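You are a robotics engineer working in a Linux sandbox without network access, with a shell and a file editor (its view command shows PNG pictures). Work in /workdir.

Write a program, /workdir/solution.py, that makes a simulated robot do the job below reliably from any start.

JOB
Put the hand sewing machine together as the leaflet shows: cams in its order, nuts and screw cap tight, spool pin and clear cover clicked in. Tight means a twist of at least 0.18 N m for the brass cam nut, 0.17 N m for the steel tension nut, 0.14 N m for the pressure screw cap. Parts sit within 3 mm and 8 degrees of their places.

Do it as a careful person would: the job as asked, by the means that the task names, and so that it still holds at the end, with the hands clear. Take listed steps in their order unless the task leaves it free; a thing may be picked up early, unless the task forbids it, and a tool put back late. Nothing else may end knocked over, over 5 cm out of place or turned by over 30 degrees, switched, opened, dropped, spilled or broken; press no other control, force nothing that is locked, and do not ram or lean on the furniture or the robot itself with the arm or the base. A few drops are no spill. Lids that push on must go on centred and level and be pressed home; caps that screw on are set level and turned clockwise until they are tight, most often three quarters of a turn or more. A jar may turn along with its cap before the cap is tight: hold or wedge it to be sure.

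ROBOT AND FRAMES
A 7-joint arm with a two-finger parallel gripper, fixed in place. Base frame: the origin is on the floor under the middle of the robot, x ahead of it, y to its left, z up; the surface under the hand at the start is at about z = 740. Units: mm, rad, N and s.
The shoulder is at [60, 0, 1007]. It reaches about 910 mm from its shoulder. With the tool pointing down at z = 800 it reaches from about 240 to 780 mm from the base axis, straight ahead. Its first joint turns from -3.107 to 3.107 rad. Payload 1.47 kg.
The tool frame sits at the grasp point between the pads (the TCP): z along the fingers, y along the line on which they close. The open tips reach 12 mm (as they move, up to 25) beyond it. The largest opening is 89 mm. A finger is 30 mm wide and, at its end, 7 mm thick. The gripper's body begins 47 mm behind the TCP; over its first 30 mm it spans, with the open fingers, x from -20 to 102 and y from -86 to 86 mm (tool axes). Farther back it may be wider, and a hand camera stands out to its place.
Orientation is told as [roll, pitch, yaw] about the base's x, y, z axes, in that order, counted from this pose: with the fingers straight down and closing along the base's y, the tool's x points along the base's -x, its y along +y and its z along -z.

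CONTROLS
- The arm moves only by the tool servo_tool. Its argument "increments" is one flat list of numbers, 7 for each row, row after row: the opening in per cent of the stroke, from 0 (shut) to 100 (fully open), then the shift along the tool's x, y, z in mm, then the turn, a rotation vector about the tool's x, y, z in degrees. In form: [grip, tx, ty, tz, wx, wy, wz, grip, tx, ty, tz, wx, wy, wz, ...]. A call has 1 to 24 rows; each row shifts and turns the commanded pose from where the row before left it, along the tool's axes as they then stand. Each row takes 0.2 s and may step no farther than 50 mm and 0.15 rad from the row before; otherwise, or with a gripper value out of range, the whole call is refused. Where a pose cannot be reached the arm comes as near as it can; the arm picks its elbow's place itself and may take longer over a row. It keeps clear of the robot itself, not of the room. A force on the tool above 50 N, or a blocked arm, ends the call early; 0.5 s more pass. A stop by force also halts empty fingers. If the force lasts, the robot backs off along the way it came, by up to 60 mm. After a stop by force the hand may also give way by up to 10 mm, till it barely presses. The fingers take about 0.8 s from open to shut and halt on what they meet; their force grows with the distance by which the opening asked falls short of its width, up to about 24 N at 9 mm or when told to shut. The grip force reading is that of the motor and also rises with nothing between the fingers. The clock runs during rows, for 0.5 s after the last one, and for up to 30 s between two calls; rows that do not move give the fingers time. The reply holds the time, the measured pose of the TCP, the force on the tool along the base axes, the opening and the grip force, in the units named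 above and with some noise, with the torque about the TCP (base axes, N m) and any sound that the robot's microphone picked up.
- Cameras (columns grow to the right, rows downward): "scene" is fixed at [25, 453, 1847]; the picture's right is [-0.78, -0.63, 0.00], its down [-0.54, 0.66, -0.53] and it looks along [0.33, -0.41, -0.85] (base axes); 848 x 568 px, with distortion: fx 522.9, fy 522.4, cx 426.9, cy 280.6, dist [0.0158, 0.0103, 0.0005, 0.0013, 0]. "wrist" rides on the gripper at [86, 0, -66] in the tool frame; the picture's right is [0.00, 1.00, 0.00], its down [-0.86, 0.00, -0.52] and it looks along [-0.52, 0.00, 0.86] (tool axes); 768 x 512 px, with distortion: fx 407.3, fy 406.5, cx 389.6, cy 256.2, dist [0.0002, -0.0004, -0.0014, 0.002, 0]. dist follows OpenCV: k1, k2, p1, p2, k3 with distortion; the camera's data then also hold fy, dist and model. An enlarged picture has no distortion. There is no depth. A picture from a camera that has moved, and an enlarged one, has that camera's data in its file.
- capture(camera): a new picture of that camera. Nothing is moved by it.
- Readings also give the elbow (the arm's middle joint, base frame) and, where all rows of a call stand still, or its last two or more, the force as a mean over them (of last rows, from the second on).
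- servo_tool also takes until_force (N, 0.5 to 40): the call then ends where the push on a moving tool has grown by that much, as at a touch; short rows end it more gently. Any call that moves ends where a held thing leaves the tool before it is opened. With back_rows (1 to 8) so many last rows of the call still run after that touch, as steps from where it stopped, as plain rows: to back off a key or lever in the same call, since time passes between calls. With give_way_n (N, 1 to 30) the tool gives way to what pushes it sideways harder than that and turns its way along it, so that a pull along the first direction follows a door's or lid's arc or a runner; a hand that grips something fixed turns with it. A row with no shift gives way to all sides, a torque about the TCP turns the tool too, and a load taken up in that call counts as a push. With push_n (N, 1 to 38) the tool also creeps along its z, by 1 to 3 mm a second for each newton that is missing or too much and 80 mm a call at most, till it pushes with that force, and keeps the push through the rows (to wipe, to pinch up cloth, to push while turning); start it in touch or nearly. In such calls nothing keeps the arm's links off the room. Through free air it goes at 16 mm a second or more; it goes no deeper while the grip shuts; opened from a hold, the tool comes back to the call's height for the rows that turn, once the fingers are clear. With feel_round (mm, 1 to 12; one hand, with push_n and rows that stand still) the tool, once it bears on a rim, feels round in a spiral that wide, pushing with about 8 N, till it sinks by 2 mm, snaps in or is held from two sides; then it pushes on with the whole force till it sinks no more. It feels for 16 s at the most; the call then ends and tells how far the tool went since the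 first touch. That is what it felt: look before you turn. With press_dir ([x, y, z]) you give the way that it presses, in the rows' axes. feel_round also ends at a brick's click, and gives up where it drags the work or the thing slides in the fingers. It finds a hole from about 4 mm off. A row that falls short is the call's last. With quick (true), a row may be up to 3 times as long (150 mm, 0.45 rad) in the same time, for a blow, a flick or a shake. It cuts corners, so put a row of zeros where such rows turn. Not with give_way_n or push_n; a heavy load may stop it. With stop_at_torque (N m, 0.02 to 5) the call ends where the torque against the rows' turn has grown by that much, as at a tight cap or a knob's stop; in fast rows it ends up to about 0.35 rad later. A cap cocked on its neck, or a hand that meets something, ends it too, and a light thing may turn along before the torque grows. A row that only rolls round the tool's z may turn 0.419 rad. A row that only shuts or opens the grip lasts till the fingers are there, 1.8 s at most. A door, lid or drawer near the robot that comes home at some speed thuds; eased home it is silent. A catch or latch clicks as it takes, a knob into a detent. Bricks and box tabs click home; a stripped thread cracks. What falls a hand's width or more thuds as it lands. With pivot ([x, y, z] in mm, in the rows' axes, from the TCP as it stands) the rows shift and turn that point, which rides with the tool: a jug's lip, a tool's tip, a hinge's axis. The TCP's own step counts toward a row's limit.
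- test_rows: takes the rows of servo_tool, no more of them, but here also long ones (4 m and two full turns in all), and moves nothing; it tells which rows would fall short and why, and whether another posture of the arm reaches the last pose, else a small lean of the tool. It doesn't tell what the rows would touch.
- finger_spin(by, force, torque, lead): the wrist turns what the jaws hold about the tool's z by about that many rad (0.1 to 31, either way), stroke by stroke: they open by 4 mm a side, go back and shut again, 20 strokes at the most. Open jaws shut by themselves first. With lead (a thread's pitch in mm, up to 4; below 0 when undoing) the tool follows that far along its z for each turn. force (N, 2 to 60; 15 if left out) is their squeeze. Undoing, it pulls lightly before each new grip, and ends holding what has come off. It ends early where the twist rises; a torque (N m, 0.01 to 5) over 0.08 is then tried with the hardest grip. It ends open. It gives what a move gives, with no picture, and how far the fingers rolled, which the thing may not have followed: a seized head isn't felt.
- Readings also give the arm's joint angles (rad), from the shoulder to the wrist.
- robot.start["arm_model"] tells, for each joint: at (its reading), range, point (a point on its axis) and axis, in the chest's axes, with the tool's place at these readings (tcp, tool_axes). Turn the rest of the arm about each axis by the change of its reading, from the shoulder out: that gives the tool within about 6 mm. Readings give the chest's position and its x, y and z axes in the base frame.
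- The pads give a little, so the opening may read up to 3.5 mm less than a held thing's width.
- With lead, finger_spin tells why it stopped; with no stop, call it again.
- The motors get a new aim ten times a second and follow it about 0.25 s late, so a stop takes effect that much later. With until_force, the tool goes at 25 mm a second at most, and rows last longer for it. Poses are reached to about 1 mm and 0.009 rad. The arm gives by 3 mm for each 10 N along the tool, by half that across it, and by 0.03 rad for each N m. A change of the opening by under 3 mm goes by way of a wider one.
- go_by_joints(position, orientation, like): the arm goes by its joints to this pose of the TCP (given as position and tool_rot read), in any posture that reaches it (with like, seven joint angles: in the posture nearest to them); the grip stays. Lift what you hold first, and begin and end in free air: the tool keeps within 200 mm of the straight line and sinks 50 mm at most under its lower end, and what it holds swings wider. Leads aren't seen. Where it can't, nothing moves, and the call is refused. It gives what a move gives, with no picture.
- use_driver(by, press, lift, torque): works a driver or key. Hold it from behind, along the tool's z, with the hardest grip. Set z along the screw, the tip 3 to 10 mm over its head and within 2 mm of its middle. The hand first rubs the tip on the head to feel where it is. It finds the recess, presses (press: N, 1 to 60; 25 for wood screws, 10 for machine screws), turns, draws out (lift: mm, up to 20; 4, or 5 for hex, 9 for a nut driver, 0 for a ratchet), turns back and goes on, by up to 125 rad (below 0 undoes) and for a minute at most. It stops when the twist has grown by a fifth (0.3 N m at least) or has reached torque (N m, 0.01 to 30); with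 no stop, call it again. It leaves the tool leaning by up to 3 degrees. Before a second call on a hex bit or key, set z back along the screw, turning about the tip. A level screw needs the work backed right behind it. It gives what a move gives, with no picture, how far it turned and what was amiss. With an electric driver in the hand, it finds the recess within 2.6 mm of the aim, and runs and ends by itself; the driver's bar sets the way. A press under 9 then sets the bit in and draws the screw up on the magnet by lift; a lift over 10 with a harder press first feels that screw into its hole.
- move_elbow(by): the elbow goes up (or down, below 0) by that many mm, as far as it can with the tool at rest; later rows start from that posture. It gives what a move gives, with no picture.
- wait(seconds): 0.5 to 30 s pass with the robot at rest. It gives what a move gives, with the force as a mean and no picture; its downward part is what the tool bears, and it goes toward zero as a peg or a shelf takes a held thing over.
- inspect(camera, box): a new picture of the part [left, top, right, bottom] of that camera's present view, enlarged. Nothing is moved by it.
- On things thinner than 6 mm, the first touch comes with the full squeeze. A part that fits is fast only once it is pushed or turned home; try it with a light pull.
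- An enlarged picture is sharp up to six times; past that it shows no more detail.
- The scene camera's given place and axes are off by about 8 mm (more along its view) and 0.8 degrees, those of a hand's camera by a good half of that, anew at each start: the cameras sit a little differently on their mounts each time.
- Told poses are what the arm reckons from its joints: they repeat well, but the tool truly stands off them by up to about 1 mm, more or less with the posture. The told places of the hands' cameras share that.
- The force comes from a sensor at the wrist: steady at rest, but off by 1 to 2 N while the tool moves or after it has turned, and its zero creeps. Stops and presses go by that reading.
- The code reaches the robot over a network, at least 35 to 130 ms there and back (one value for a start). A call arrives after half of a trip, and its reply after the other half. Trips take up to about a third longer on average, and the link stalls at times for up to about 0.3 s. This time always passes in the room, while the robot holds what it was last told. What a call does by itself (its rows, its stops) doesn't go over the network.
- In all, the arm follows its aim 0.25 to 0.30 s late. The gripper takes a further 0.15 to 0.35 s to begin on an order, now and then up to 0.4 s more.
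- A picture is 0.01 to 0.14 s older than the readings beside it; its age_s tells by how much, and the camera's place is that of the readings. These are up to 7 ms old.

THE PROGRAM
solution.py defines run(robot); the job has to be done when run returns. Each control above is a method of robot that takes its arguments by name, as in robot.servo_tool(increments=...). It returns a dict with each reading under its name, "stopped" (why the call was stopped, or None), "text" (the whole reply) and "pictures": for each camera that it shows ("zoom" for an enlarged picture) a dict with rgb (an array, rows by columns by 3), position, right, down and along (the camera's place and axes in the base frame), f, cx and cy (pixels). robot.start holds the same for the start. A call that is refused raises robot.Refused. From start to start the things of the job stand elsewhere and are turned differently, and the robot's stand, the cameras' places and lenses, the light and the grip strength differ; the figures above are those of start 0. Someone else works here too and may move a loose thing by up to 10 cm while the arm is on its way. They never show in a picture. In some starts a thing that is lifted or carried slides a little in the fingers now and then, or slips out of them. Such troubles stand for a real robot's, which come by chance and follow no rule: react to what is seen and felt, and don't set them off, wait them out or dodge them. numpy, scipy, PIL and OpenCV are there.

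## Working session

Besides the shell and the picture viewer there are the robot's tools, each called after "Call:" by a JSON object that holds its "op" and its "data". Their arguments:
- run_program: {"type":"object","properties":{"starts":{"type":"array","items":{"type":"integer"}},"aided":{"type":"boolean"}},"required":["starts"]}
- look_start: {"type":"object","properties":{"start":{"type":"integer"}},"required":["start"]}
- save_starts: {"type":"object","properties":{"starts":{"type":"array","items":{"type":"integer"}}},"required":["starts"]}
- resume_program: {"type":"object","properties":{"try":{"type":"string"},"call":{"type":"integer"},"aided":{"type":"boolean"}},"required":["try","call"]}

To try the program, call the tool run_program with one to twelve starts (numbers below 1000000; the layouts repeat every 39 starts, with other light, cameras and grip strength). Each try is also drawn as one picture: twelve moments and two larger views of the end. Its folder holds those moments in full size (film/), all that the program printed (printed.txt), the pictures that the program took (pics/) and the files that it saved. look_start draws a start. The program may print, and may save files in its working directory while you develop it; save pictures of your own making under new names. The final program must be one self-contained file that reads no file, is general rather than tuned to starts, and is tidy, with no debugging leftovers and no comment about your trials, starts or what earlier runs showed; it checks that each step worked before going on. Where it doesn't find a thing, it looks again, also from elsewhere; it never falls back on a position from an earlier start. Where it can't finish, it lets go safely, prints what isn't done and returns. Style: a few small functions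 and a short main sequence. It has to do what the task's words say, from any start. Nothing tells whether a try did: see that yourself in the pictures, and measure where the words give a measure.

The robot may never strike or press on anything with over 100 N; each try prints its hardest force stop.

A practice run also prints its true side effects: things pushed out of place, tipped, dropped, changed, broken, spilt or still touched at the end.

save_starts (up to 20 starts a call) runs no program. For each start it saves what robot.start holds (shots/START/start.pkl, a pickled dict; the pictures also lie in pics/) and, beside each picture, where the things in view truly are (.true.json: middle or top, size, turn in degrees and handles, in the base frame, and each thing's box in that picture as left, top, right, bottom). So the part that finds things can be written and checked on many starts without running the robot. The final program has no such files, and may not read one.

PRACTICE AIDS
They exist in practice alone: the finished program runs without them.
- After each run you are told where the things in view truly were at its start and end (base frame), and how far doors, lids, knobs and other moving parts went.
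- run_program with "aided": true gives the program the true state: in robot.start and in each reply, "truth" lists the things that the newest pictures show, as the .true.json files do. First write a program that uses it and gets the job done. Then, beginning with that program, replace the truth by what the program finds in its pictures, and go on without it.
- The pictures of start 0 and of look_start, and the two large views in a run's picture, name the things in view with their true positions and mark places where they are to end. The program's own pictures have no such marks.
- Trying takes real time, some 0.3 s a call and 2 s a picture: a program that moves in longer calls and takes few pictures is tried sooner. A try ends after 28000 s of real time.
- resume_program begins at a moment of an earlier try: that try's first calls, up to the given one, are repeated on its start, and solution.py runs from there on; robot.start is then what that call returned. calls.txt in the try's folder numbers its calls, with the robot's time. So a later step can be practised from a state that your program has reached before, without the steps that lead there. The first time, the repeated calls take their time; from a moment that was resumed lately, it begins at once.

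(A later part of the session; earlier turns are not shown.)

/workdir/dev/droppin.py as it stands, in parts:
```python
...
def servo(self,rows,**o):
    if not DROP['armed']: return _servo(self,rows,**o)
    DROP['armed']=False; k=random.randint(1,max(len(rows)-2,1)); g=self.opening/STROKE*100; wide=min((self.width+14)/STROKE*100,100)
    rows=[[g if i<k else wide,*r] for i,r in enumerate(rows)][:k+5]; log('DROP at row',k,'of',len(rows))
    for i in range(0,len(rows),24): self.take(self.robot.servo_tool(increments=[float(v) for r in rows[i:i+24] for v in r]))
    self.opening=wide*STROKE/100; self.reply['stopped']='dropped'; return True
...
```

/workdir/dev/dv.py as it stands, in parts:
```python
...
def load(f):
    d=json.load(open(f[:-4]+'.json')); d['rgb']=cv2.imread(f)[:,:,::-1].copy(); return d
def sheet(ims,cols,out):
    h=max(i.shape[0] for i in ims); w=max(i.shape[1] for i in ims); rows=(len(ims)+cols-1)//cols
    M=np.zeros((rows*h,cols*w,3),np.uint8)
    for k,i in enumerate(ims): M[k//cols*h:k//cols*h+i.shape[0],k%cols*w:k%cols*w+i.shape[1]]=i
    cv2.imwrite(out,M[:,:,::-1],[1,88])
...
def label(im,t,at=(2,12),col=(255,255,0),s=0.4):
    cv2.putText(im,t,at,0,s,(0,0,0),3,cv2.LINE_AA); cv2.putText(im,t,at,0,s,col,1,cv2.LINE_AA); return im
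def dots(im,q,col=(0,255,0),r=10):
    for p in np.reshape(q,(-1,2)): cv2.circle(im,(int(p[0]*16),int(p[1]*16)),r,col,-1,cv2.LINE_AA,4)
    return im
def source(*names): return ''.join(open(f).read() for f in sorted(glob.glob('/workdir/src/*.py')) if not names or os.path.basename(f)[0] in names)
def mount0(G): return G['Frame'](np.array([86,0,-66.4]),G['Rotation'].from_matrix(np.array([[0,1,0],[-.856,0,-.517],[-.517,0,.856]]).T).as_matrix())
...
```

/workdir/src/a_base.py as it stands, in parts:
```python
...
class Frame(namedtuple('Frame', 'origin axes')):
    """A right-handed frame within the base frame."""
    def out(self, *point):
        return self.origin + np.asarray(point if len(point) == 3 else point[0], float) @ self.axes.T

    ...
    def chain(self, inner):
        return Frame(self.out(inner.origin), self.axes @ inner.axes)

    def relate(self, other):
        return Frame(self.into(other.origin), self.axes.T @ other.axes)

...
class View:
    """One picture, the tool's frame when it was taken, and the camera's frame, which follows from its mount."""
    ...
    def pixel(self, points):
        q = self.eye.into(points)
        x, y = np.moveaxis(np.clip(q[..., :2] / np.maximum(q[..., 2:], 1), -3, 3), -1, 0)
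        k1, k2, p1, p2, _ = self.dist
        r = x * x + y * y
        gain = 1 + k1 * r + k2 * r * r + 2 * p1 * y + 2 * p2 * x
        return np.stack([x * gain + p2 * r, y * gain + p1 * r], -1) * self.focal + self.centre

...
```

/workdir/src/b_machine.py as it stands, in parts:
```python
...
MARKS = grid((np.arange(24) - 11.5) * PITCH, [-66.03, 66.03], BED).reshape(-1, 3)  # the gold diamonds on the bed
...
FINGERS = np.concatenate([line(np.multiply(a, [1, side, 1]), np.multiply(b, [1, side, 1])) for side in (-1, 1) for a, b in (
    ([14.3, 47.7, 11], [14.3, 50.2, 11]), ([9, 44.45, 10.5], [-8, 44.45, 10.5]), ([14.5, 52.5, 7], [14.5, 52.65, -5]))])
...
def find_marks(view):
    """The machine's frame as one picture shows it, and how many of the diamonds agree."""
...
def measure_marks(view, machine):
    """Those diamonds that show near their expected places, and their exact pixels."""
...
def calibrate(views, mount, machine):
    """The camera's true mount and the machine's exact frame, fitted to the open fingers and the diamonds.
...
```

Call:
{"op": "run_program", "data": {"starts": [1001,1002,1003,1004]}}

```text
start 1001: the program ran to its end; ended at 1632 s after 1174 calls; force stops 0; side effects: none; picture: runs/040_start1001/film.png
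truly, at the start (base frame, mm): bobbin case middle [362.0, 440.0, 756.0], turned -167.0 degrees; orange bobbin middle [464.0, 402.0, 755.0], turned -123.0 degrees; bobbin cover plate middle [334.0, 246.0, 749.0], turned -90.0 degrees; blue stitch cam middle [516.0, 562.0, 744.0], turned -51.0 degrees; yellow stitch cam middle [633.0, 482.0, 753.0], turned -90.0 degrees; red stitch cam middle [346.0, 578.0, 744.0], turned 57.0 degrees; white stitch cam middle [569.0, 482.0, 753.0], turned -90.0 degrees; green stitch cam middle [504.0, 462.0, 753.0], turned 86.0 degrees; tension disc middle [377.0, -198.0, 758.0], turned -90.0 degrees; tension disc middle [441.0, -198.0, 758.0], turned -90.0 degrees; spring cup middle [310.0, 329.0, 748.0], turned 10.0 degrees; red spool felt middle [505.0, -198.0, 758.0], turned -90.0 degrees; teal thread spool middle [343.0, -345.0, 768.0], turned -91.0 degrees; wooden crank handle middle [377.0, -282.0, 761.0], turned 91.0 degrees; brass cam nut middle [621.0, -364.0, 747.0], turned 1.0 degrees; clear cam cover middle [505.0, -282.0, 779.0], turned -90.0 degrees
truly, at the end (base frame, mm): bobbin case middle [531.0, 266.0, 795.0], turned -133.0 degrees; bobbin cover plate middle [334.0, 246.0, 749.0], turned -90.0 degrees; blue stitch cam middle [516.0, 562.0, 744.0], turned -51.0 degrees; red stitch cam middle [346.0, 578.0, 744.0], turned 57.0 degrees; green stitch cam middle [503.0, 462.0, 753.0], turned 86.0 degrees; tension disc middle [377.0, -198.0, 758.0], turned -90.0 degrees; tension disc middle [441.0, -198.0, 758.0], turned -90.0 degrees; red spool felt middle [505.0, -198.0, 758.0], turned -90.0 degrees; teal thread spool middle [343.0, -345.0, 768.0], turned -91.0 degrees; wooden crank handle middle [377.0, -282.0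, 761.0], turned 91.0 degrees; brass cam nut middle [621.0, -364.0, 747.0], turned 1.0 degrees; clear cam cover middle [505.0, -282.0, 779.0], turned -90.0 degrees; steel tension nut middle [678.0, -59.0, 747.0], turned -2.0 degrees; pressure screw cap middle [676.0, 254.0, 752.0], turned -34.0 degrees; spool pin middle [633.0, -282.0, 790.0], turned -90.0 degrees; hand sewing machine middle [535.0, 100.0, 878.0], turned -90.0 degrees
trying again: the bobbin case is not in the fingers
trying again: the bobbin case is not in the fingers
trying again: the bobbin case is not in the fingers
trying again: the bobbin case is not in the fingers
trying again: the bobbin case is not in the fingers
trying again: the bobbin case is not in the fingers
trying again: the bobbin case is not in the fingers
trying again: the bobbin case is not in the fingers
not fitted: bobbin case, bobbin, cover plate, blue cam, yellow cam, red cam, white cam, green cam, brass cam nut, clear cover, tension disc, tension disc, spring cup, screw cap, steel tension nut, spool pin, spool felt, thread spool, crank handle

start 1002: the program ran to its end; ended at 1034 s after 671 calls; force stops 0; side effects: none; picture: runs/040_start1002/film.png
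truly, at the start (base frame, mm): bobbin case middle [398.0, 433.0, 747.0], turned 124.0 degrees; orange bobbin middle [290.0, 266.0, 755.0], turned 153.0 degrees; bobbin cover plate middle [469.0, 248.0, 758.0], turned -90.0 degrees; blue stitch cam middle [364.0, 312.0, 753.0], turned -72.0 degrees; yellow stitch cam middle [533.0, 332.0, 753.0], turned -90.0 degrees; red stitch cam middle [243.0, 23.0, 744.0], turned -21.0 degrees; white stitch cam middle [469.0, 332.0, 753.0], turned -90.0 degrees; green stitch cam middle [249.0, 404.0, 744.0], turned -142.0 degrees; tension disc middle [279.0, -372.0, 758.0], turned -89.0 degrees; tension disc middle [343.0, -371.0, 758.0], turned -89.0 degrees; spring cup middle [296.0, 323.0, 757.0], turned -77.0 degrees; red spool felt middle [407.0, -369.0, 758.0], turned -89.0 degrees; teal thread spool middle [540.0, -392.0, 777.0], turned 95.0 degrees; wooden crank handle middle [281.0, -456.0, 761.0], turned 91.0 degrees; brass cam nut middle [577.0, -195.0, 747.0], turned -53.0 degrees; clear cam cover middle [493.0, -463.0, 779.0], turned 95.0 degrees
truly, at the end (base frame, mm): bobbin cover plate middle [431.0, 116.0, 803.0], turned -90.0 degrees; blue stitch cam middle [435.0, -137.0, 969.0], turned 179.0 degrees; yellow stitch cam middle [435.0, -137.0, 977.0], turned -90.0 degrees; red stitch cam middle [435.0, -137.0, 985.0], turned -90.0 degrees; white stitch cam middle [435.0, -137.0, 993.0], turned 180.0 degrees; green stitch cam middle [435.0, -137.0, 1001.0], turned 90.0 degrees; tension disc middle [436.0, -8.0, 972.0], turned -36.0 degrees; spring cup middle [435.0, -8.0, 983.0], turned -128.0 degrees; teal thread spool middle [434.0, -70.0, 998.0], turned 126.0 degrees; wooden crank handle middle [377.0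, -238.0, 879.0], turned 180.0 degrees; brass cam nut middle [435.0, -137.0, 1011.0], turned -83.0 degrees; clear cam cover middle [435.0, -137.0, 996.0], turned 115.0 degrees; steel tension nut middle [435.0, -8.0, 997.0], turned 134.0 degrees; pressure screw cap middle [435.0, 52.0, 977.0], turned -179.0 degrees; hand sewing machine middle [435.0, -50.0, 878.0], turned -90.0 degrees; tension board middle [409.0, -411.0, 751.0], turned -89.0 degrees
brass cam nut: 0.32 N m
screw cap: 0.36 N m
steel tension nut: 0.33 N m
trying again: the spool pin is not in the fingers
the machine is put together

start 1003: the program ran to its end; ended at 1000 s after 613 calls; force stops 0; side effects: none; picture: runs/040_start1003/film.png
truly, at the start (base frame, mm): bobbin case middle [310.0, 522.0, 747.0], turned 142.0 degrees; orange bobbin middle [284.0, 215.0, 746.0], turned 34.0 degrees; bobbin cover plate middle [448.0, 341.0, 758.0], turned 103.0 degrees; blue stitch cam middle [455.0, 432.0, 753.0], turned -90.0 degrees; red stitch cam middle [340.0, 337.0, 753.0], turned -102.0 degrees; white stitch cam middle [519.0, 432.0, 753.0], turned -90.0 degrees; green stitch cam middle [391.0, 432.0, 753.0], turned -90.0 degrees; tension disc middle [327.0, -248.0, 758.0], turned -90.0 degrees; tension disc middle [391.0, -248.0, 758.0], turned -90.0 degrees; spring cup middle [366.0, 535.0, 748.0], turned -55.0 degrees; red spool felt middle [455.0, -248.0, 758.0], turned -90.0 degrees; teal thread spool middle [551.0, -245.0, 777.0], turned -49.0 degrees; wooden crank handle middle [327.0, -332.0, 761.0], turned 91.0 degrees; brass cam nut middle [604.0, -428.0, 747.0], turned -81.0 degrees; clear cam cover middle [455.0, -332.0, 779.0], turned -90.0 degrees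; steel tension nut middle [266.0, -280.0, 747.0], turned -72.0 degrees
truly, at the end (base frame, mm): bobbin cover plate middle [481.0, 216.0, 803.0], turned 90.0 degrees; blue stitch cam middle [485.0, -37.0, 969.0], turned 180.0 degrees; yellow stitch cam middle [485.0, -37.0, 977.0], turned 180.0 degrees; red stitch cam middle [485.0, -37.0, 985.0], turned 180.0 degrees; white stitch cam middle [485.0, -37.0, 993.0], turned 180.0 degrees; green stitch cam middle [485.0, -37.0, 1001.0], turned -180.0 degrees; tension disc middle [485.0, 92.0, 972.0], turned -27.0 degrees; spring cup middle [485.0, 92.0, 983.0], turned -105.0 degrees; red spool felt middle [486.0, 30.0, 967.0], turned -11.0 degrees; teal thread spool middle [486.0, 29.0, 998.0], turned -19.0 degrees; wooden crank handle middle [427.0, -138.0, 879.0], turned 0.0 degrees; brass cam nut middle [485.0, -37.0, 1011.0], turned -72.0 degrees; clear cam cover middle [485.0, -37.0, 996.0], turned -60.0 degrees; steel tension nut middle [485.0, 92.0, 997.0], turned -61.0 degrees; pressure screw cap middle [485.0, 152.0, 977.0], turned -176.0 degrees; hand sewing machine middle [485.0, 50.0, 878.0], turned -90.0 degrees
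brass cam nut: 0.38 N m
screw cap: 0.37 N m
steel tension nut: 0.32 N m
the machine is put together

start 1004: the program ran to its end; ended at 993 s after 618 calls; force stops 0; side effects: none; picture: runs/040_start1004/film.png
truly, at the start (base frame, mm): bobbin case middle [270.0, 309.0, 747.0], turned -18.0 degrees; orange bobbin middle [450.0, 349.0, 746.0], turned 59.0 degrees; bobbin cover plate middle [519.0, 198.0, 758.0], turned -90.0 degrees; blue stitch cam middle [375.0, 380.0, 744.0], turned 67.0 degrees; yellow stitch cam middle [583.0, 282.0, 753.0], turned -90.0 degrees; red stitch cam middle [424.0, 284.0, 753.0], turned 172.0 degrees; white stitch cam middle [656.0, 70.0, 744.0], turned 129.0 degrees; green stitch cam middle [404.0, 198.0, 753.0], turned -34.0 degrees; tension disc middle [327.0, -398.0, 758.0], turned -90.0 degrees; tension disc middle [391.0, -398.0, 758.0], turned -90.0 degrees; spring cup middle [348.0, 197.0, 757.0], turned 179.0 degrees; red spool felt middle [455.0, -398.0, 758.0], turned -90.0 degrees; teal thread spool middle [563.0, -591.0, 768.0], turned -122.0 degrees; wooden crank handle middle [327.0, -482.0, 761.0], turned 90.0 degrees; brass cam nut middle [546.0, -389.0, 755.0], turned 114.0 degrees; clear cam cover middle [455.0, -482.0, 779.0], turned -90.0 degrees
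truly, at the end (base frame, mm): bobbin cover plate middle [482.0, 66.0, 803.0], turned -90.0 degrees; blue stitch cam middle [485.0, -187.0, 969.0], turned 0.0 degrees; yellow stitch cam middle [485.0, -187.0, 977.0], turned -90.0 degrees; red stitch cam middle [485.0, -187.0, 985.0], turned 90.0 degrees; white stitch cam middle [485.0, -187.0, 993.0], turned 90.0 degrees; green stitch cam middle [485.0, -187.0, 1001.0], turned -90.0 degrees; tension disc middle [485.0, -58.0, 967.0], turned -45.0 degrees; tension disc middle [485.0, -58.0, 972.0], turned -47.0 degrees; spring cup middle [485.0, -58.0, 983.0], turned 137.0 degrees; red spool felt middle [485.0, -120.0, 967.0], turned -90.0 degrees; wooden crank handle middle [427.0, -288.0, 879.0], turned 180.0 degrees; brass cam nut middle [485.0, -187.0, 1011.0], turned 110.0 degrees; clear cam cover middle [485.0, -187.0, 996.0], turned -69.0 degrees; steel tension nut middle [485.0, -58.0, 997.0], turned 144.0 degrees; pressure screw cap middle [485.0, 2.0, 977.0], turned -96.0 degrees; hand sewing machine middle [485.0, -100.0, 878.0], turned -90.0 degrees
brass cam nut: 0.32 N m
screw cap: 0.37 N m
steel tension nut: 0.24 N m
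the machine is put together
```

```bash
cd /workdir; d=runs/040_start1001; ls $d; ls $d/pics | wc -l; sed -n 100,215p $d/calls.txt | awk '{printf "%s:%s:%s ",$1,$2,$4}'; echo; ls $d/pics/*zoom.png | sed -n 18,45p | xargs -n1 basename | tr '\n' ' '
```

```text
calls.txt
film
film.png
pics
printed.txt
solution.py
632
100:123.6:wait 101:123.8:capture 102:125.9:go_by_joints 103:127.0:wait 104:127.2:capture 105:129.5:go_by_joints 106:130.6:wait 107:130.9:capture 108:132.5:go_by_joints 109:133.7:wait 110:133.9:capture 111:135.3:go_by_joints 112:136.5:wait 113:136.6:capture 114:138.4:go_by_joints 115:139.6:wait 116:139.7:capture 117:141.4:go_by_joints 118:142.6:wait 119:142.8:capture 120:144.9:go_by_joints 121:146.0:wait 122:146.2:capture 123:151.5:go_by_joints 124:153.8:go_by_joints 125:154.9:wait 126:155.1:capture 127:157.9:go_by_joints 128:159.0:wait 129:159.2:capture 130:161.6:go_by_joints 131:162.8:wait 132:162.9:capture 133:164.6:go_by_joints 134:166.1:go_by_joints 135:167.3:wait 136:167.4:capture 137:169.2:go_by_joints 138:171.2:go_by_joints 139:173.2:go_by_joints 140:174.3:wait 141:174.4:capture 142:177.4:go_by_joints 143:178.6:wait 144:178.8:capture 145:180.3:go_by_joints 146:181.5:wait 147:181.6:capture 148:183.4:go_by_joints 149:184.6:wait 150:184.7:capture 151:186.1:go_by_joints 152:187.3:wait 153:187.4:capture 154:189.2:go_by_joints 155:190.4:wait 156:190.6:capture 157:192.9:go_by_joints 158:194.1:wait 159:194.2:capture 160:195.6:go_by_joints 161:196.8:wait 162:196.9:capture 163:202.2:go_by_joints 164:203.4:wait 165:203.6:capture 166:203.8:inspect 167:222.6:go_by_joints 168:223.7:wait 169:223.9:inspect 170:225.2:go_by_joints 171:226.4:wait 172:226.5:inspect 173:228.8:go_by_joints 174:229.9:wait 175:230.1:inspect 176:231.7:go_by_joints 177:232.9:wait 178:233.0:inspect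 179:234.8:go_by_joints 180:235.9:wait 181:236.1:inspect 182:238.4:go_by_joints 183:239.6:wait 184:239.7:inspect 185:242.1:go_by_joints 186:243.5:go_by_joints 187:244.7:wait 188:244.8:inspect 189:247.2:go_by_joints 190:249.4:go_by_joints 191:250.6:go_by_joints 192:251.8:wait 193:251.9:inspect 194:254.2:go_by_joints 195:256.4:go_by_joints 196:257.6:wait 197:257.7:inspect 198:260.0:go_by_joints 199:261.1:wait 200:261.3:inspect 201:262.8:go_by_joints 202:263.9:wait 203:264.1:inspect 204:265.9:go_by_joints 205:267.3:go_by_joints 206:268.5:wait 207:268.6:inspect 208:270.1:go_by_joints 209:271.3:wait 210:271.4:inspect 211:273.9:go_by_joints 212:275.6:go_by_joints 213:277.1:go_by_joints 214:278.2:wait 215:278.4:inspect 
1109_zoom.png 1112_zoom.png 1115_zoom.png 1119_zoom.png 1129_zoom.png 1132_zoom.png 1171_zoom.png 1174_zoom.png 1177_zoom.png 1182_zoom.png 1187_zoom.png 1191_zoom.png 1195_zoom.png 1199_zoom.png 1203_zoom.png 1207_zoom.png 1211_zoom.png 1215_zoom.png 1221_zoom.png 1225_zoom.png 1229_zoom.png 1234_zoom.png 194_zoom.png 198_zoom.png 201_zoom.png 204_zoom.png 207_zoom.png 211_zoom.png 
```

View /workdir/runs/040_start1001/film.png

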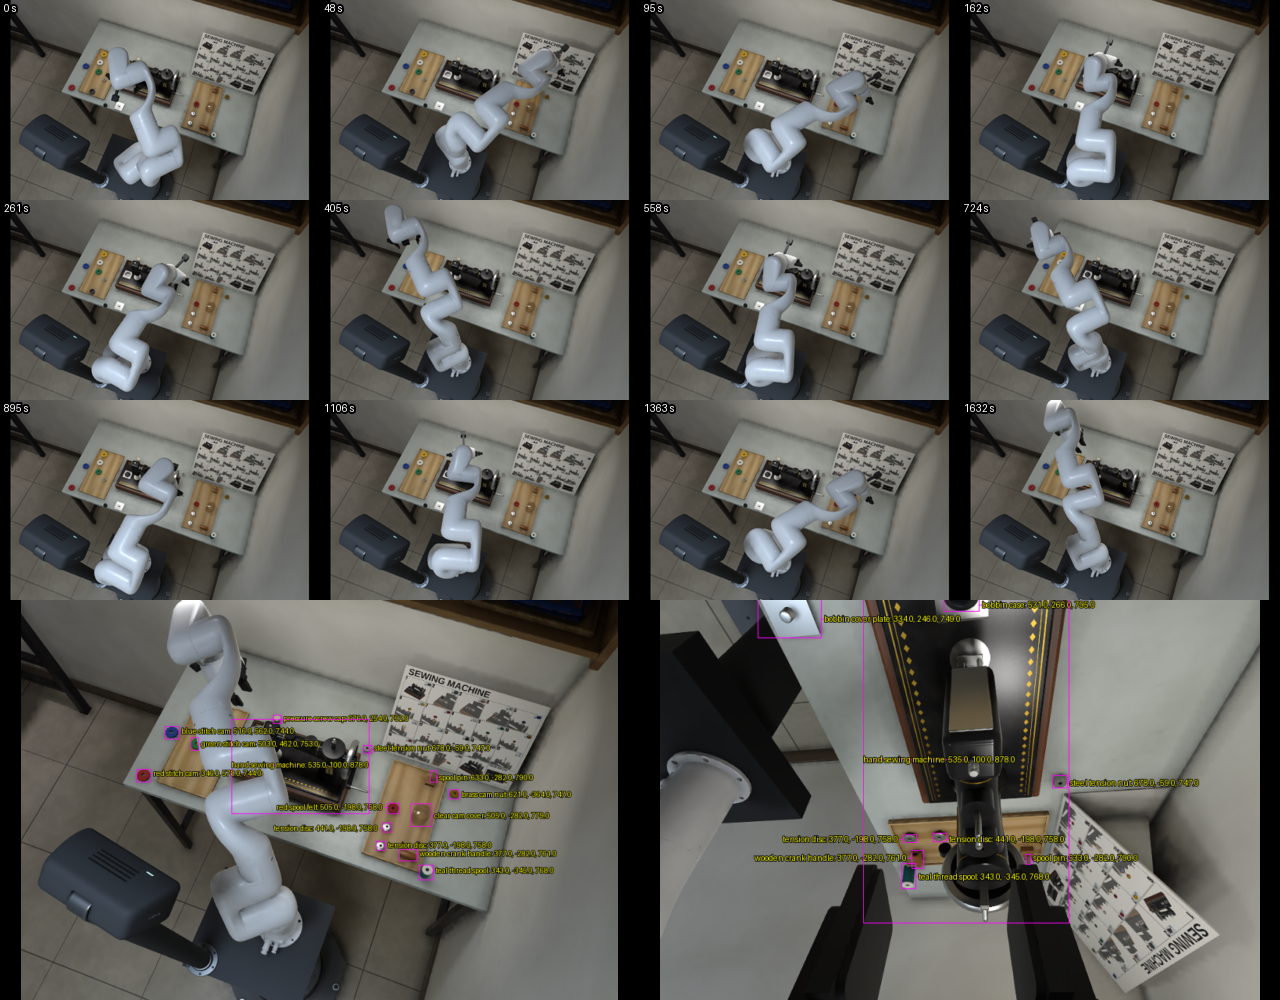

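```bash
cd /workdir; cat dev/t72.py | head -30; d=runs/040_start1001; awk '$4=="capture"||$4=="inspect"{printf "%s:%s ",$1,substr($4,1,1)}' $d/calls.txt | cut -c1-700; echo; ls $d/pics/*.png | xargs -n1 basename | sort -n | head -90 | tr '\n' ' '; cat $d/pics/000_wrist.json; sed -n 236,275p $d/calls.txt | awk '{printf "%s:%s:%s ",$1,$2,$4}'; for s in 1002 1003 1004; do grep -m1 inspect runs/040_start$s/calls.txt; done
```

```text
from dv import *
exec(source())
def run_views(run):
    S=pickle.load(open(f'runs/{run}/study.pkl','rb')); P=f'runs/{run}/pics/'
    fs=sorted(glob.glob(P+'*.png'),key=lambda f:int(os.path.basename(f).split('_')[0]))
    def eye(d): return Frame(np.array(d['position']),Rotation.from_matrix(np.transpose([d['right'],d['down'],d['along']])).as_matrix())
    wr=[f for f in fs if 'wrist' in f]; T0=Frame(*S['tools'][0])
    J={f:json.load(open(f[:-4]+'.json')) for f in wr[:16]}
    i0=min(range(1,6),key=lambda i:np.linalg.norm(T0.out(86,0,-66)-J[wr[i]]['position'])+100*np.linalg.norm(T0.axes[:,1]-J[wr[i]]['right'])+(i==2)*1000)
    nom=T0.relate(eye(J[wr[i0]])); inv=nom.relate(Frame(np.zeros(3),np.eye(3)))
    def view(f): d=load(f); return View(d,eye(d).chain(inv),Frame(*S['mount']))
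    B=Bench.__new__(Bench); B.machine=Frame(*S['machine']); B.sheet=Frame(*S['sheet']); B.trays=[Frame(*t) for t in S['trays']]; B.white=S['white']; B.loose=[]; B.fixed=[]
    B.first_views=[view(f) for f in wr[i0:i0+10]]
    return B,fs,view
if __name__=='__main__':
  for run in ('036_start29','036_start32'):
    B,fs,view=run_views(run); print(len(fs),[os.path.basename(f) for f in fs[:6]])
    calls=[l.split() for l in open(f'runs/{run}/calls.txt')]; pc=[c for c in calls if c[3] in('inspect','capture')]
    print(len(pc),[(c[0],os.path.basename(f)) for c,f in zip(pc,fs[len(fs)-len(pc):]) if 654<int(c[0])<680 or 725<int(c[0])<740])
5:c 8:c 11:c 15:c 20:c 23:c 26:c 29:c 32:c 35:c 38:c 41:c 46:c 50:c 53:c 57:c 62:c 65:c 68:c 71:c 74:c 77:c 80:c 83:c 86:c 89:c 92:c 96:c 101:c 104:c 107:c 110:c 113:c 116:c 119:c 122:c 126:c 129:c 132:c 136:c 141:c 144:c 147:c 150:c 153:c 156:c 159:c 162:c 165:c 166:i 169:i 172:i 175:i 178:i 181:i 184:i 188:i 193:i 197:i 200:i 203:i 207:i 210:i 215:i 219:i 224:i 227:i 230:i 233:i 237:i 241:i 244:i 247:i 251:i 254:i 257:i 260:i 264:i 267:i 270:i 273:i 276:i 279:i 282:i 286:i 289:i 292:i 297:i 302:i 308:i 312:i 315:i 319:c 323:c 328:c 331:c 334:c 337:c 340:c 343:c 346:c 349:c 353:i 356:i 359:i 363:i 367:i 370:i 373:i 376:i 379:i 383:i 387:i 390:i 393:i 396:i 399:i 404:i 414:i 417:i 421:c 425:

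000_scene.png 000_wrist.png 006_wrist.png 010_wrist.png 013_wrist.png 018_wrist.png 024_wrist.png 028_wrist.png 031_wrist.png 035_wrist.png 038_wrist.png 042_wrist.png 045_wrist.png 049_wrist.png 055_wrist.png 060_wrist.png 064_wrist.png 068_wrist.png 075_wrist.png 078_wrist.png 082_wrist.png 085_wrist.png 089_wrist.png 092_wrist.png 096_wrist.png 099_wrist.png 103_wrist.png 106_wrist.png 110_wrist.png 114_wrist.png 120_wrist.png 124_wrist.png 127_wrist.png 131_wrist.png 134_wrist.png 138_wrist.png 141_wrist.png 144_wrist.png 149_wrist.png 152_wrist.png 156_wrist.png 160_wrist.png 166_wrist.png 169_wrist.png 173_wrist.png 176_wrist.png 179_wrist.png 183_wrist.png 186_wrist.png 189_wrist.png 193_wrist.png 194_zoom.png 198_zoom.png 201_zoom.png 204_zoom.png 207_zoom.png 211_zoom.png 214_zoom.png 218_zoom.png 224_zoom.png 228_zoom.png 232_zoom.png 235_zoom.png 239_zoom.png 242_zoom.png 248_zoom.png 252_zoom.png 258_zoom.png 261_zoom.png 264_zoom.png 267_zoom.png 271_zoom.png 276_zoom.png 279_zoom.png 282_zoom.png 286_zoom.png 290_zoom.png 293_zoom.png 296_zoom.png 300_zoom.png 303_zoom.png 307_zoom.png 310_zoom.png 313_zoom.png 316_zoom.png 319_zoom.png 324_zoom.png 327_zoom.png 330_zoom.png 335_zoom.png {"position": [208.3, 127.9, 1265.8], "right": [0.0022, 1.0, 0.0007], "down": [0.8558, -0.0022, 0.5173], "along": [0.5173, -0.0006, -0.8558], "f": 407.3, "cx": 389.6, "cy": 256.2, "fy": 406.5, "dist": [0.0002, -0.0004, -0.0014, 0.002, 0], "model": "radial", "age_s": 0.037}236:306.5:wait 237:306.7:inspect 238:309.0:go_by_joints 239:311.5:go_by_joints 240:312.7:wait 241:312.8:inspect 242:314.6:go_by_joints 243:315.7:wait 244:315.9:inspect 245:317.9:go_by_joints 246:319.0:wait 247:319.1:inspect 248:321.4:go_by_joints 249:322.7:go_by_joints 250:323.8:wait 251:324.0:inspect 252:325.6:go_by_joints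 253:326.7:wait 254:326.9:inspect 255:329.1:go_by_joints 256:330.2:wait 257:330.4:inspect 258:332.6:go_by_joints 259:333.7:wait 260:333.9:inspect 261:335.5:go_by_joints 262:337.1:go_by_joints 263:338.2:wait 264:338.3:inspect 265:340.4:go_by_joints 266:341.6:wait 267:341.8:inspect 268:343.9:go_by_joints 269:345.2:wait 270:345.3:inspect 271:347.1:go_by_joints 272:348.3:wait 273:348.4:inspect 274:350.3:go_by_joints 275:351.4:wait 46 53.1 s inspect
46 54.5 s inspect
46 51.3 s inspect
```

```bash
cd /workdir; cat > dev/t79.py <<'EOF'
from dv import *
exec(source())
def eye(d): return Frame(np.array(d['position']),Rotation.from_matrix(np.transpose([d['right'],d['down'],d['along']])).as_matrix())
def loadrun(run):
    fs=sorted(glob.glob(f'runs/{run}/pics/*_wrist.png'),key=lambda f:int(os.path.basename(f).split('_')[0]))
    nom=mount0(globals()); inv=nom.relate(Frame(np.zeros(3),np.eye(3)))
    def view(f): d=load(f); return View(d,eye(d).chain(inv),nom)
    return fs,view,nom
if __name__=='__main__':
    fs,view,nom=loadrun(sys.argv[1]); ims=[]
    for r in range(int(sys.argv[2])):
        vs=[view(f) for f in fs[1+12*r:13+12*r]]
        fm=[find_marks(v) for v in vs[:5]]
        print([(m.origin.round(1).tolist(),round(float(np.degrees(m.yaw)),1),c) for m,c in fm])
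        mount,M,sound=calibrate(vs[2:],nom,fm[1][0])
        print(r,mount.origin,np.degrees(Rotation.from_matrix(nom.axes.T@mount.axes).as_rotvec()),M.origin,np.degrees(M.yaw),sound,[len(measure_marks(v,M)[0]) for v in vs[2:]],flush=True)
        if r==0:
            for v in vs[2:8]: ims.append(cv2.resize(dots(v.rgb.copy(),v.pixel(M.out(MARKS))),(512,341)))
    sheet(ims,3,'v/a.jpg')
EOF
export OMP_NUM_THREADS=1; timeout 200 python3 dev/t79.py 040_start1001 4
```

```text
[([527.3, 109.8, 756.9], -89.9, 30), ([529.0, 138.7, 755.8], -89.9, 48), ([528.9, 33.2, 755.7], -89.9, 32), ([540.6, 47.4, 756.8], -90.0, 34), ([528.2, 128.8, 756.7], -89.9, 48)]
0 [ 68.87  12.93 -58.92] [-0.34  0.96  0.15] [516.97  52.74 740.26] -90.19091814782792 False [38, 34, 0, 0, 0, 0, 19, 1, 0, 0]
[([527.2, 131.5, 755.6], -89.8, 31), ([529.2, 86.1, 755.8], -89.9, 40), ([528.9, 125.6, 755.9], -89.9, 46), ([540.7, 60.7, 757.1], -89.9, 36), ([528.5, 128.7, 756.7], -89.9, 48)]
1 [ 57.76  21.52 -69.77] [-1.99  2.38 -0.27] [488.68  85.75 741.33] -89.73739955611931 False [46, 34, 0, 0, 0, 0, 23, 17, 0, 0]
[([529.5, 139.9, 756.5], -90.0, 42), ([529.1, 125.4, 755.9], -89.9, 46), ([528.9, 99.2, 756.0], -89.9, 42), ([540.8, 34.4, 756.5], -90.0, 32), ([528.6, 62.7, 757.1], -89.9, 38)]
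2 [ 76.36 -15.58 -52.02] [-0.73  0.68  0.27] [524.7  109.94 739.61] -90.33285508558005 False [42, 0, 0, 0, 0, 0, 21, 21, 0, 0]
[([526.7, 134.4, 755.3], -89.9, 29), ([529.1, 85.8, 756.0], -89.9, 40), ([529.1, 33.2, 755.6], -89.9, 32), ([540.4, 60.9, 757.0], -90.0, 36), ([528.3, 128.5, 756.8], -89.9, 48)]
3 [ 68.74  11.97 -58.78] [0.79 0.23 0.37] [526.26  60.19 741.3 ] -90.43695858826183 False [38, 36, 0, 0, 0, 1, 19, 19, 1, 3]
```

View /workdir/v/a.jpg

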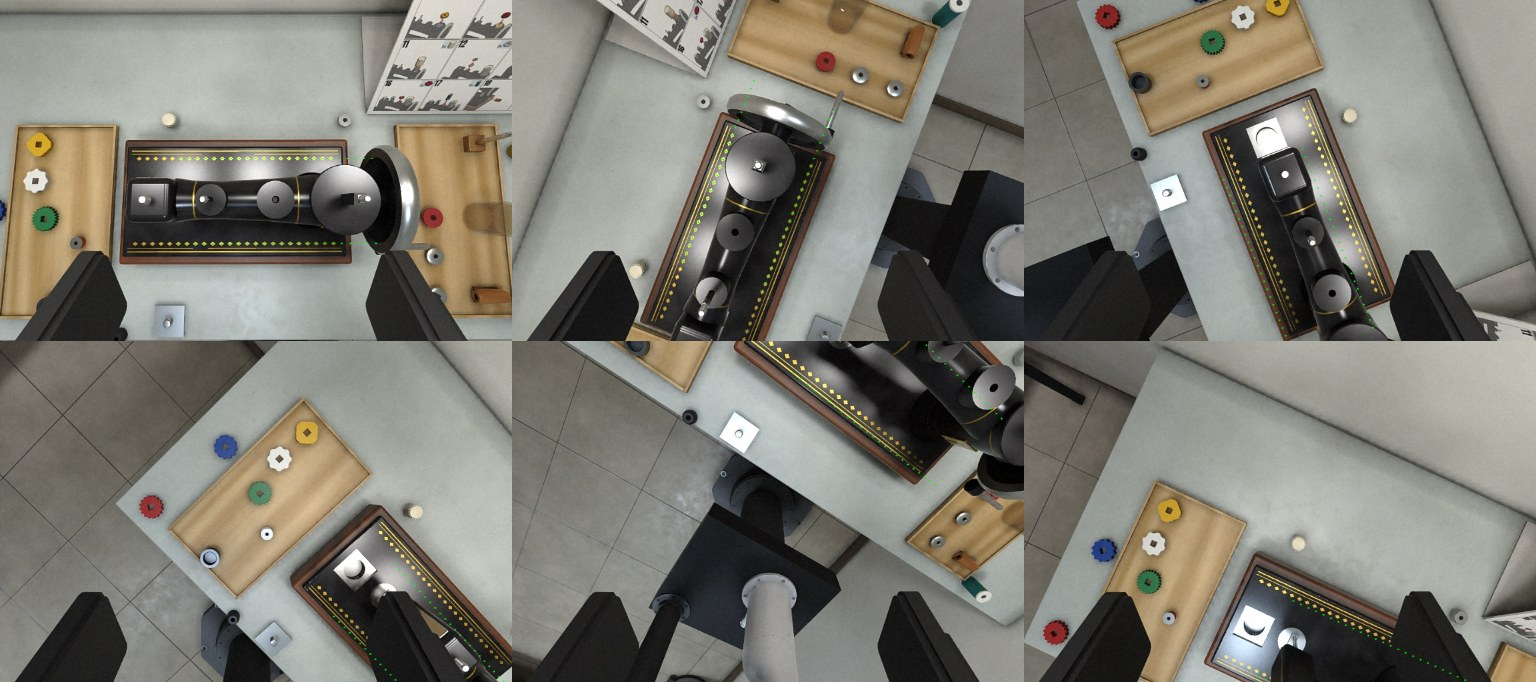

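```bash
cd /workdir; cat > dev/t80.py <<'EOF'
from t79 import *
ims=[]
for run in ('040_start1001','040_start1002'):
    fs,view,nom=loadrun(run); v=view(fs[3]); print(v.focal,v.centre,v.dist,find_marks(v)[0].origin)
    ims.append(dots(v.rgb.copy(),v.pixel(v.tool.out(FINGERS[:,0])),r=20)[200:])
sheet(ims,1,'v/a.jpg')
EOF
export OMP_NUM_THREADS=1; timeout 200 python3 dev/t80.py; grep -h STUDY runs/03[4-9]_*/log.txt | sed 's/.*STUDY//' | cut -c1-62 | paste - - ; grep -o '"f": [0-9.]*' runs/040_*/pics/000_wrist.json;  grep -o '"position": [^]]*' runs/040_*/pics/000_wrist.json
```

```text
[407.3 406.5] [389.6 256.2] [ 0. -0. -0.  0.  0.] [528.93  33.19 755.66]
[407.3 406.5] [389.6 256.2] [ 0. -0. -0.  0.  0.] [433.6  -19.22 740.46]
 [435.  133.7 740.2] -89.97 [ 88.8   3.3 -67.4] ['b', 'y', 'r'	 [534.6  33.5 739.5] -90.01 [ 81.5  -2.9 -54.3] ['b', 'y', 'r'
 [532.9 -16.8 739.7] -90.10 [ 82.4  -0.9 -65.4] ['b', 'y', 'r'	 [485.1  33.1 739.9] -90.01 [ 90.5   4.4 -73.1] ['b', 'y', 'r'
 [484.7  83.8 739.6] -89.97 [ 83.7   0.5 -66.5] ['b', 'y', 'r'	 [484.7 -16.2 740.3] -89.93 [ 88.3  -5.2 -75.5] ['b', 'y', 'r'
 [535.   33.7 740.1] -90.00 [ 94.5   0.1 -74.7] ['b', 'y', 'r'	 [484.5 -15.3 740.3] -90.05 [ 86.5   1.1 -60.7] ['b', 'y', 'r'
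 [425.7 401.9 740.2] -45.03 [ 84.9   1.8 -70.2] ['b', 'y', 'r'	 [390.1 437.8 740.3] -44.99 [ 88.2  -0.8 -69.1] ['b', 'y', 'r'
 [484.9  84.2 740.6] -89.93 [ 84.2   1.8 -66.4] ['b', 'y', 'r'	 [435.3 -15.9 740.3] -89.95 [ 88.3  -3.7 -61.2] ['b', 'y', 'r'
 [485.1  83.3 739.7] -90.04 [ 78.7  -1.8 -58.4] ['b', 'y', 'r'	 [534.8 133.2 739.9] -89.99 [ 88.8   2.3 -69.6] ['b', 'y', 'r'
 [425.6 402.6 740.1] -44.95 [ 88.1  -2.  -75.8] ['b', 'y', 'r'	 [390.  367.5 739.9] -44.83 [ 92.   -6.2 -64.9] ['b', 'y', 'r'
 [435.  -15.8 740.4] -89.93 [ 88.4  -3.7 -61.1] ['b', 'y', 'r'	 [435.  -16.5 739.7] -90.00 [ 82.5   0.1 -63.6] ['b', 'y', 'r'
 [484.7  83.1 740.2] -90.04 [ 83.4   0.1 -65.4] ['b', 'y', 'r'	 [485.5 -66.7 739.9] -90.06 [ 85.5  -4.6 -67.1] ['b', 'y', 'r'
 [535.5  34.3 739.5] -89.97 [ 84.2   5.5 -65.4] ['b', 'y', 'r'	 [434.8  33.6 739.9] -89.98 [ 87.6  -1.1 -65.5] ['b', 'y', 'r'
 [534.7  83.8 740.3] -90.00 [ 84.5   0.1 -63.9] ['b', 'y', 'r'	 [435.   33.5 739.8] -90.03 [ 85.4  -2.  -58.5] ['b', 'y', 'r'
 [485.5 -66.5 739.7] -90.06 [ 85.4  -4.6 -67.2] ['b', 'y', 'r'	 [535.   84.  740.2] -90.00 [ 84.4   0.1 -64. ] ['b', 'y', 'r'
 [435.1  33.6 739.9] -90.01 [ 85.4  -1.9 -58.5] ['b', 'y', 'r'	 [485.1  33.8 740.1] -90.01 [ 88.2  -0.1 -59.5] ['b', 'y', 'r'
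 [435.   33.7 740.1] -89.99 [ 91.    4.1 -73.4] ['b', 'y', 'r'	 [435.3 134.5 740.4] -90.08 [ 87.4   0.2 -66.1] ['b', 'y', 'r'
 [354.8 401.8 739.8] -45.03 [ 89.1   1.  -69.3] ['b', 'y', 'r'	 [484.9 -16.3 740. ] -90.03 [ 89.2  -1.  -72.8] ['b', 'y', 'r'
runs/040_start1001/pics/000_wrist.json:"f": 407.3
runs/040_start1002/pics/000_wrist.json:"f": 407.3
runs/040_start1003/pics/000_wrist.json:"f": 407.3
runs/040_start1004/pics/000_wrist.json:"f": 407.3
runs/040_start1001/pics/000_wrist.json:"position": [208.3, 127.9, 1265.8
runs/040_start1002/pics/000_wrist.json:"position": [297.0, 74.3, 1269.8
runs/040_start1003/pics/000_wrist.json:"position": [299.7, 99.9, 1206.9
runs/040_start1004/pics/000_wrist.json:"position": [252.8, 197.5, 1215.0
```

View /workdir/v/a.jpg

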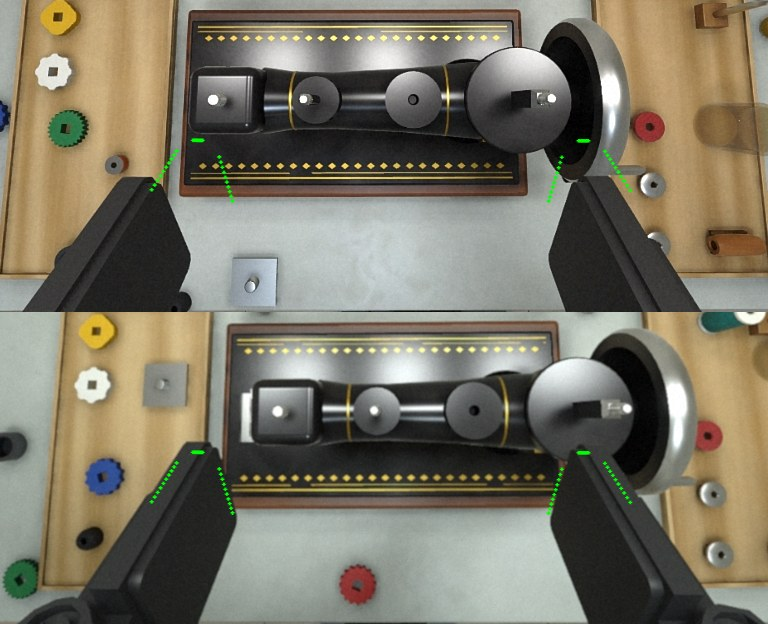

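```bash
cd /workdir; cat > dev/t80.py <<'EOF'
from t79 import *
fs,view,nom=loadrun('040_start1001'); vs=[view(f) for f in fs[39:51]]
fs0=fs
for a in (37,38,39):
    print(os.path.basename(fs[a]),find_marks(view(fs[a]))[1])
vs=[view(f) for f in fs[37:49]]
print(len([f for f in fs if int(os.path.basename(f).split('_')[0])<194]))
vs=[view(f) for f in fs[38:50]]
mount,M,sound=calibrate(vs[2:],nom,find_marks(vs[1])[0])
print(mount.origin,np.degrees(Rotation.from_matrix(nom.axes.T@mount.axes).as_rotvec()),M.origin,np.degrees(M.yaw),sound,[len(measure_marks(v,M)[0]) for v in vs[2:]],flush=True)
d='runs/040_start1001/'; calls=[l.split() for l in open(d+'calls.txt')]; pc=[c for c in calls if c[3] in('inspect','capture')]
al=sorted(glob.glob(d+'pics/*.png'),key=lambda f:int(os.path.basename(f).split('_')[0]))[2:]; print(len(pc),len(al))
ims=[]
for k,c in enumerate(calls):
    if c[3]=='inspect' and (calls[k-1][3]=='servo_tool'):
        f=al[pc.index(c)]; ims.append(label(cv2.resize(load(f)['rgb'],(300,200),interpolation=cv2.INTER_AREA),c[0]))
print(len(ims)); sheet(ims[:20],5,'v/a.jpg')
EOF
export OMP_NUM_THREADS=1; timeout 200 python3 dev/t80.py
```

```text
149_wrist.png 29
152_wrist.png 40
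156_wrist.png 32
50
[ 52.62  -1.38 -66.06] [-1.03  0.76 -1.79] [521.78  93.17 740.25] -88.2465608599921 False [36, 48, 6, 0, 0, 0, 0, 0, 0, 0]
314 314
11
```

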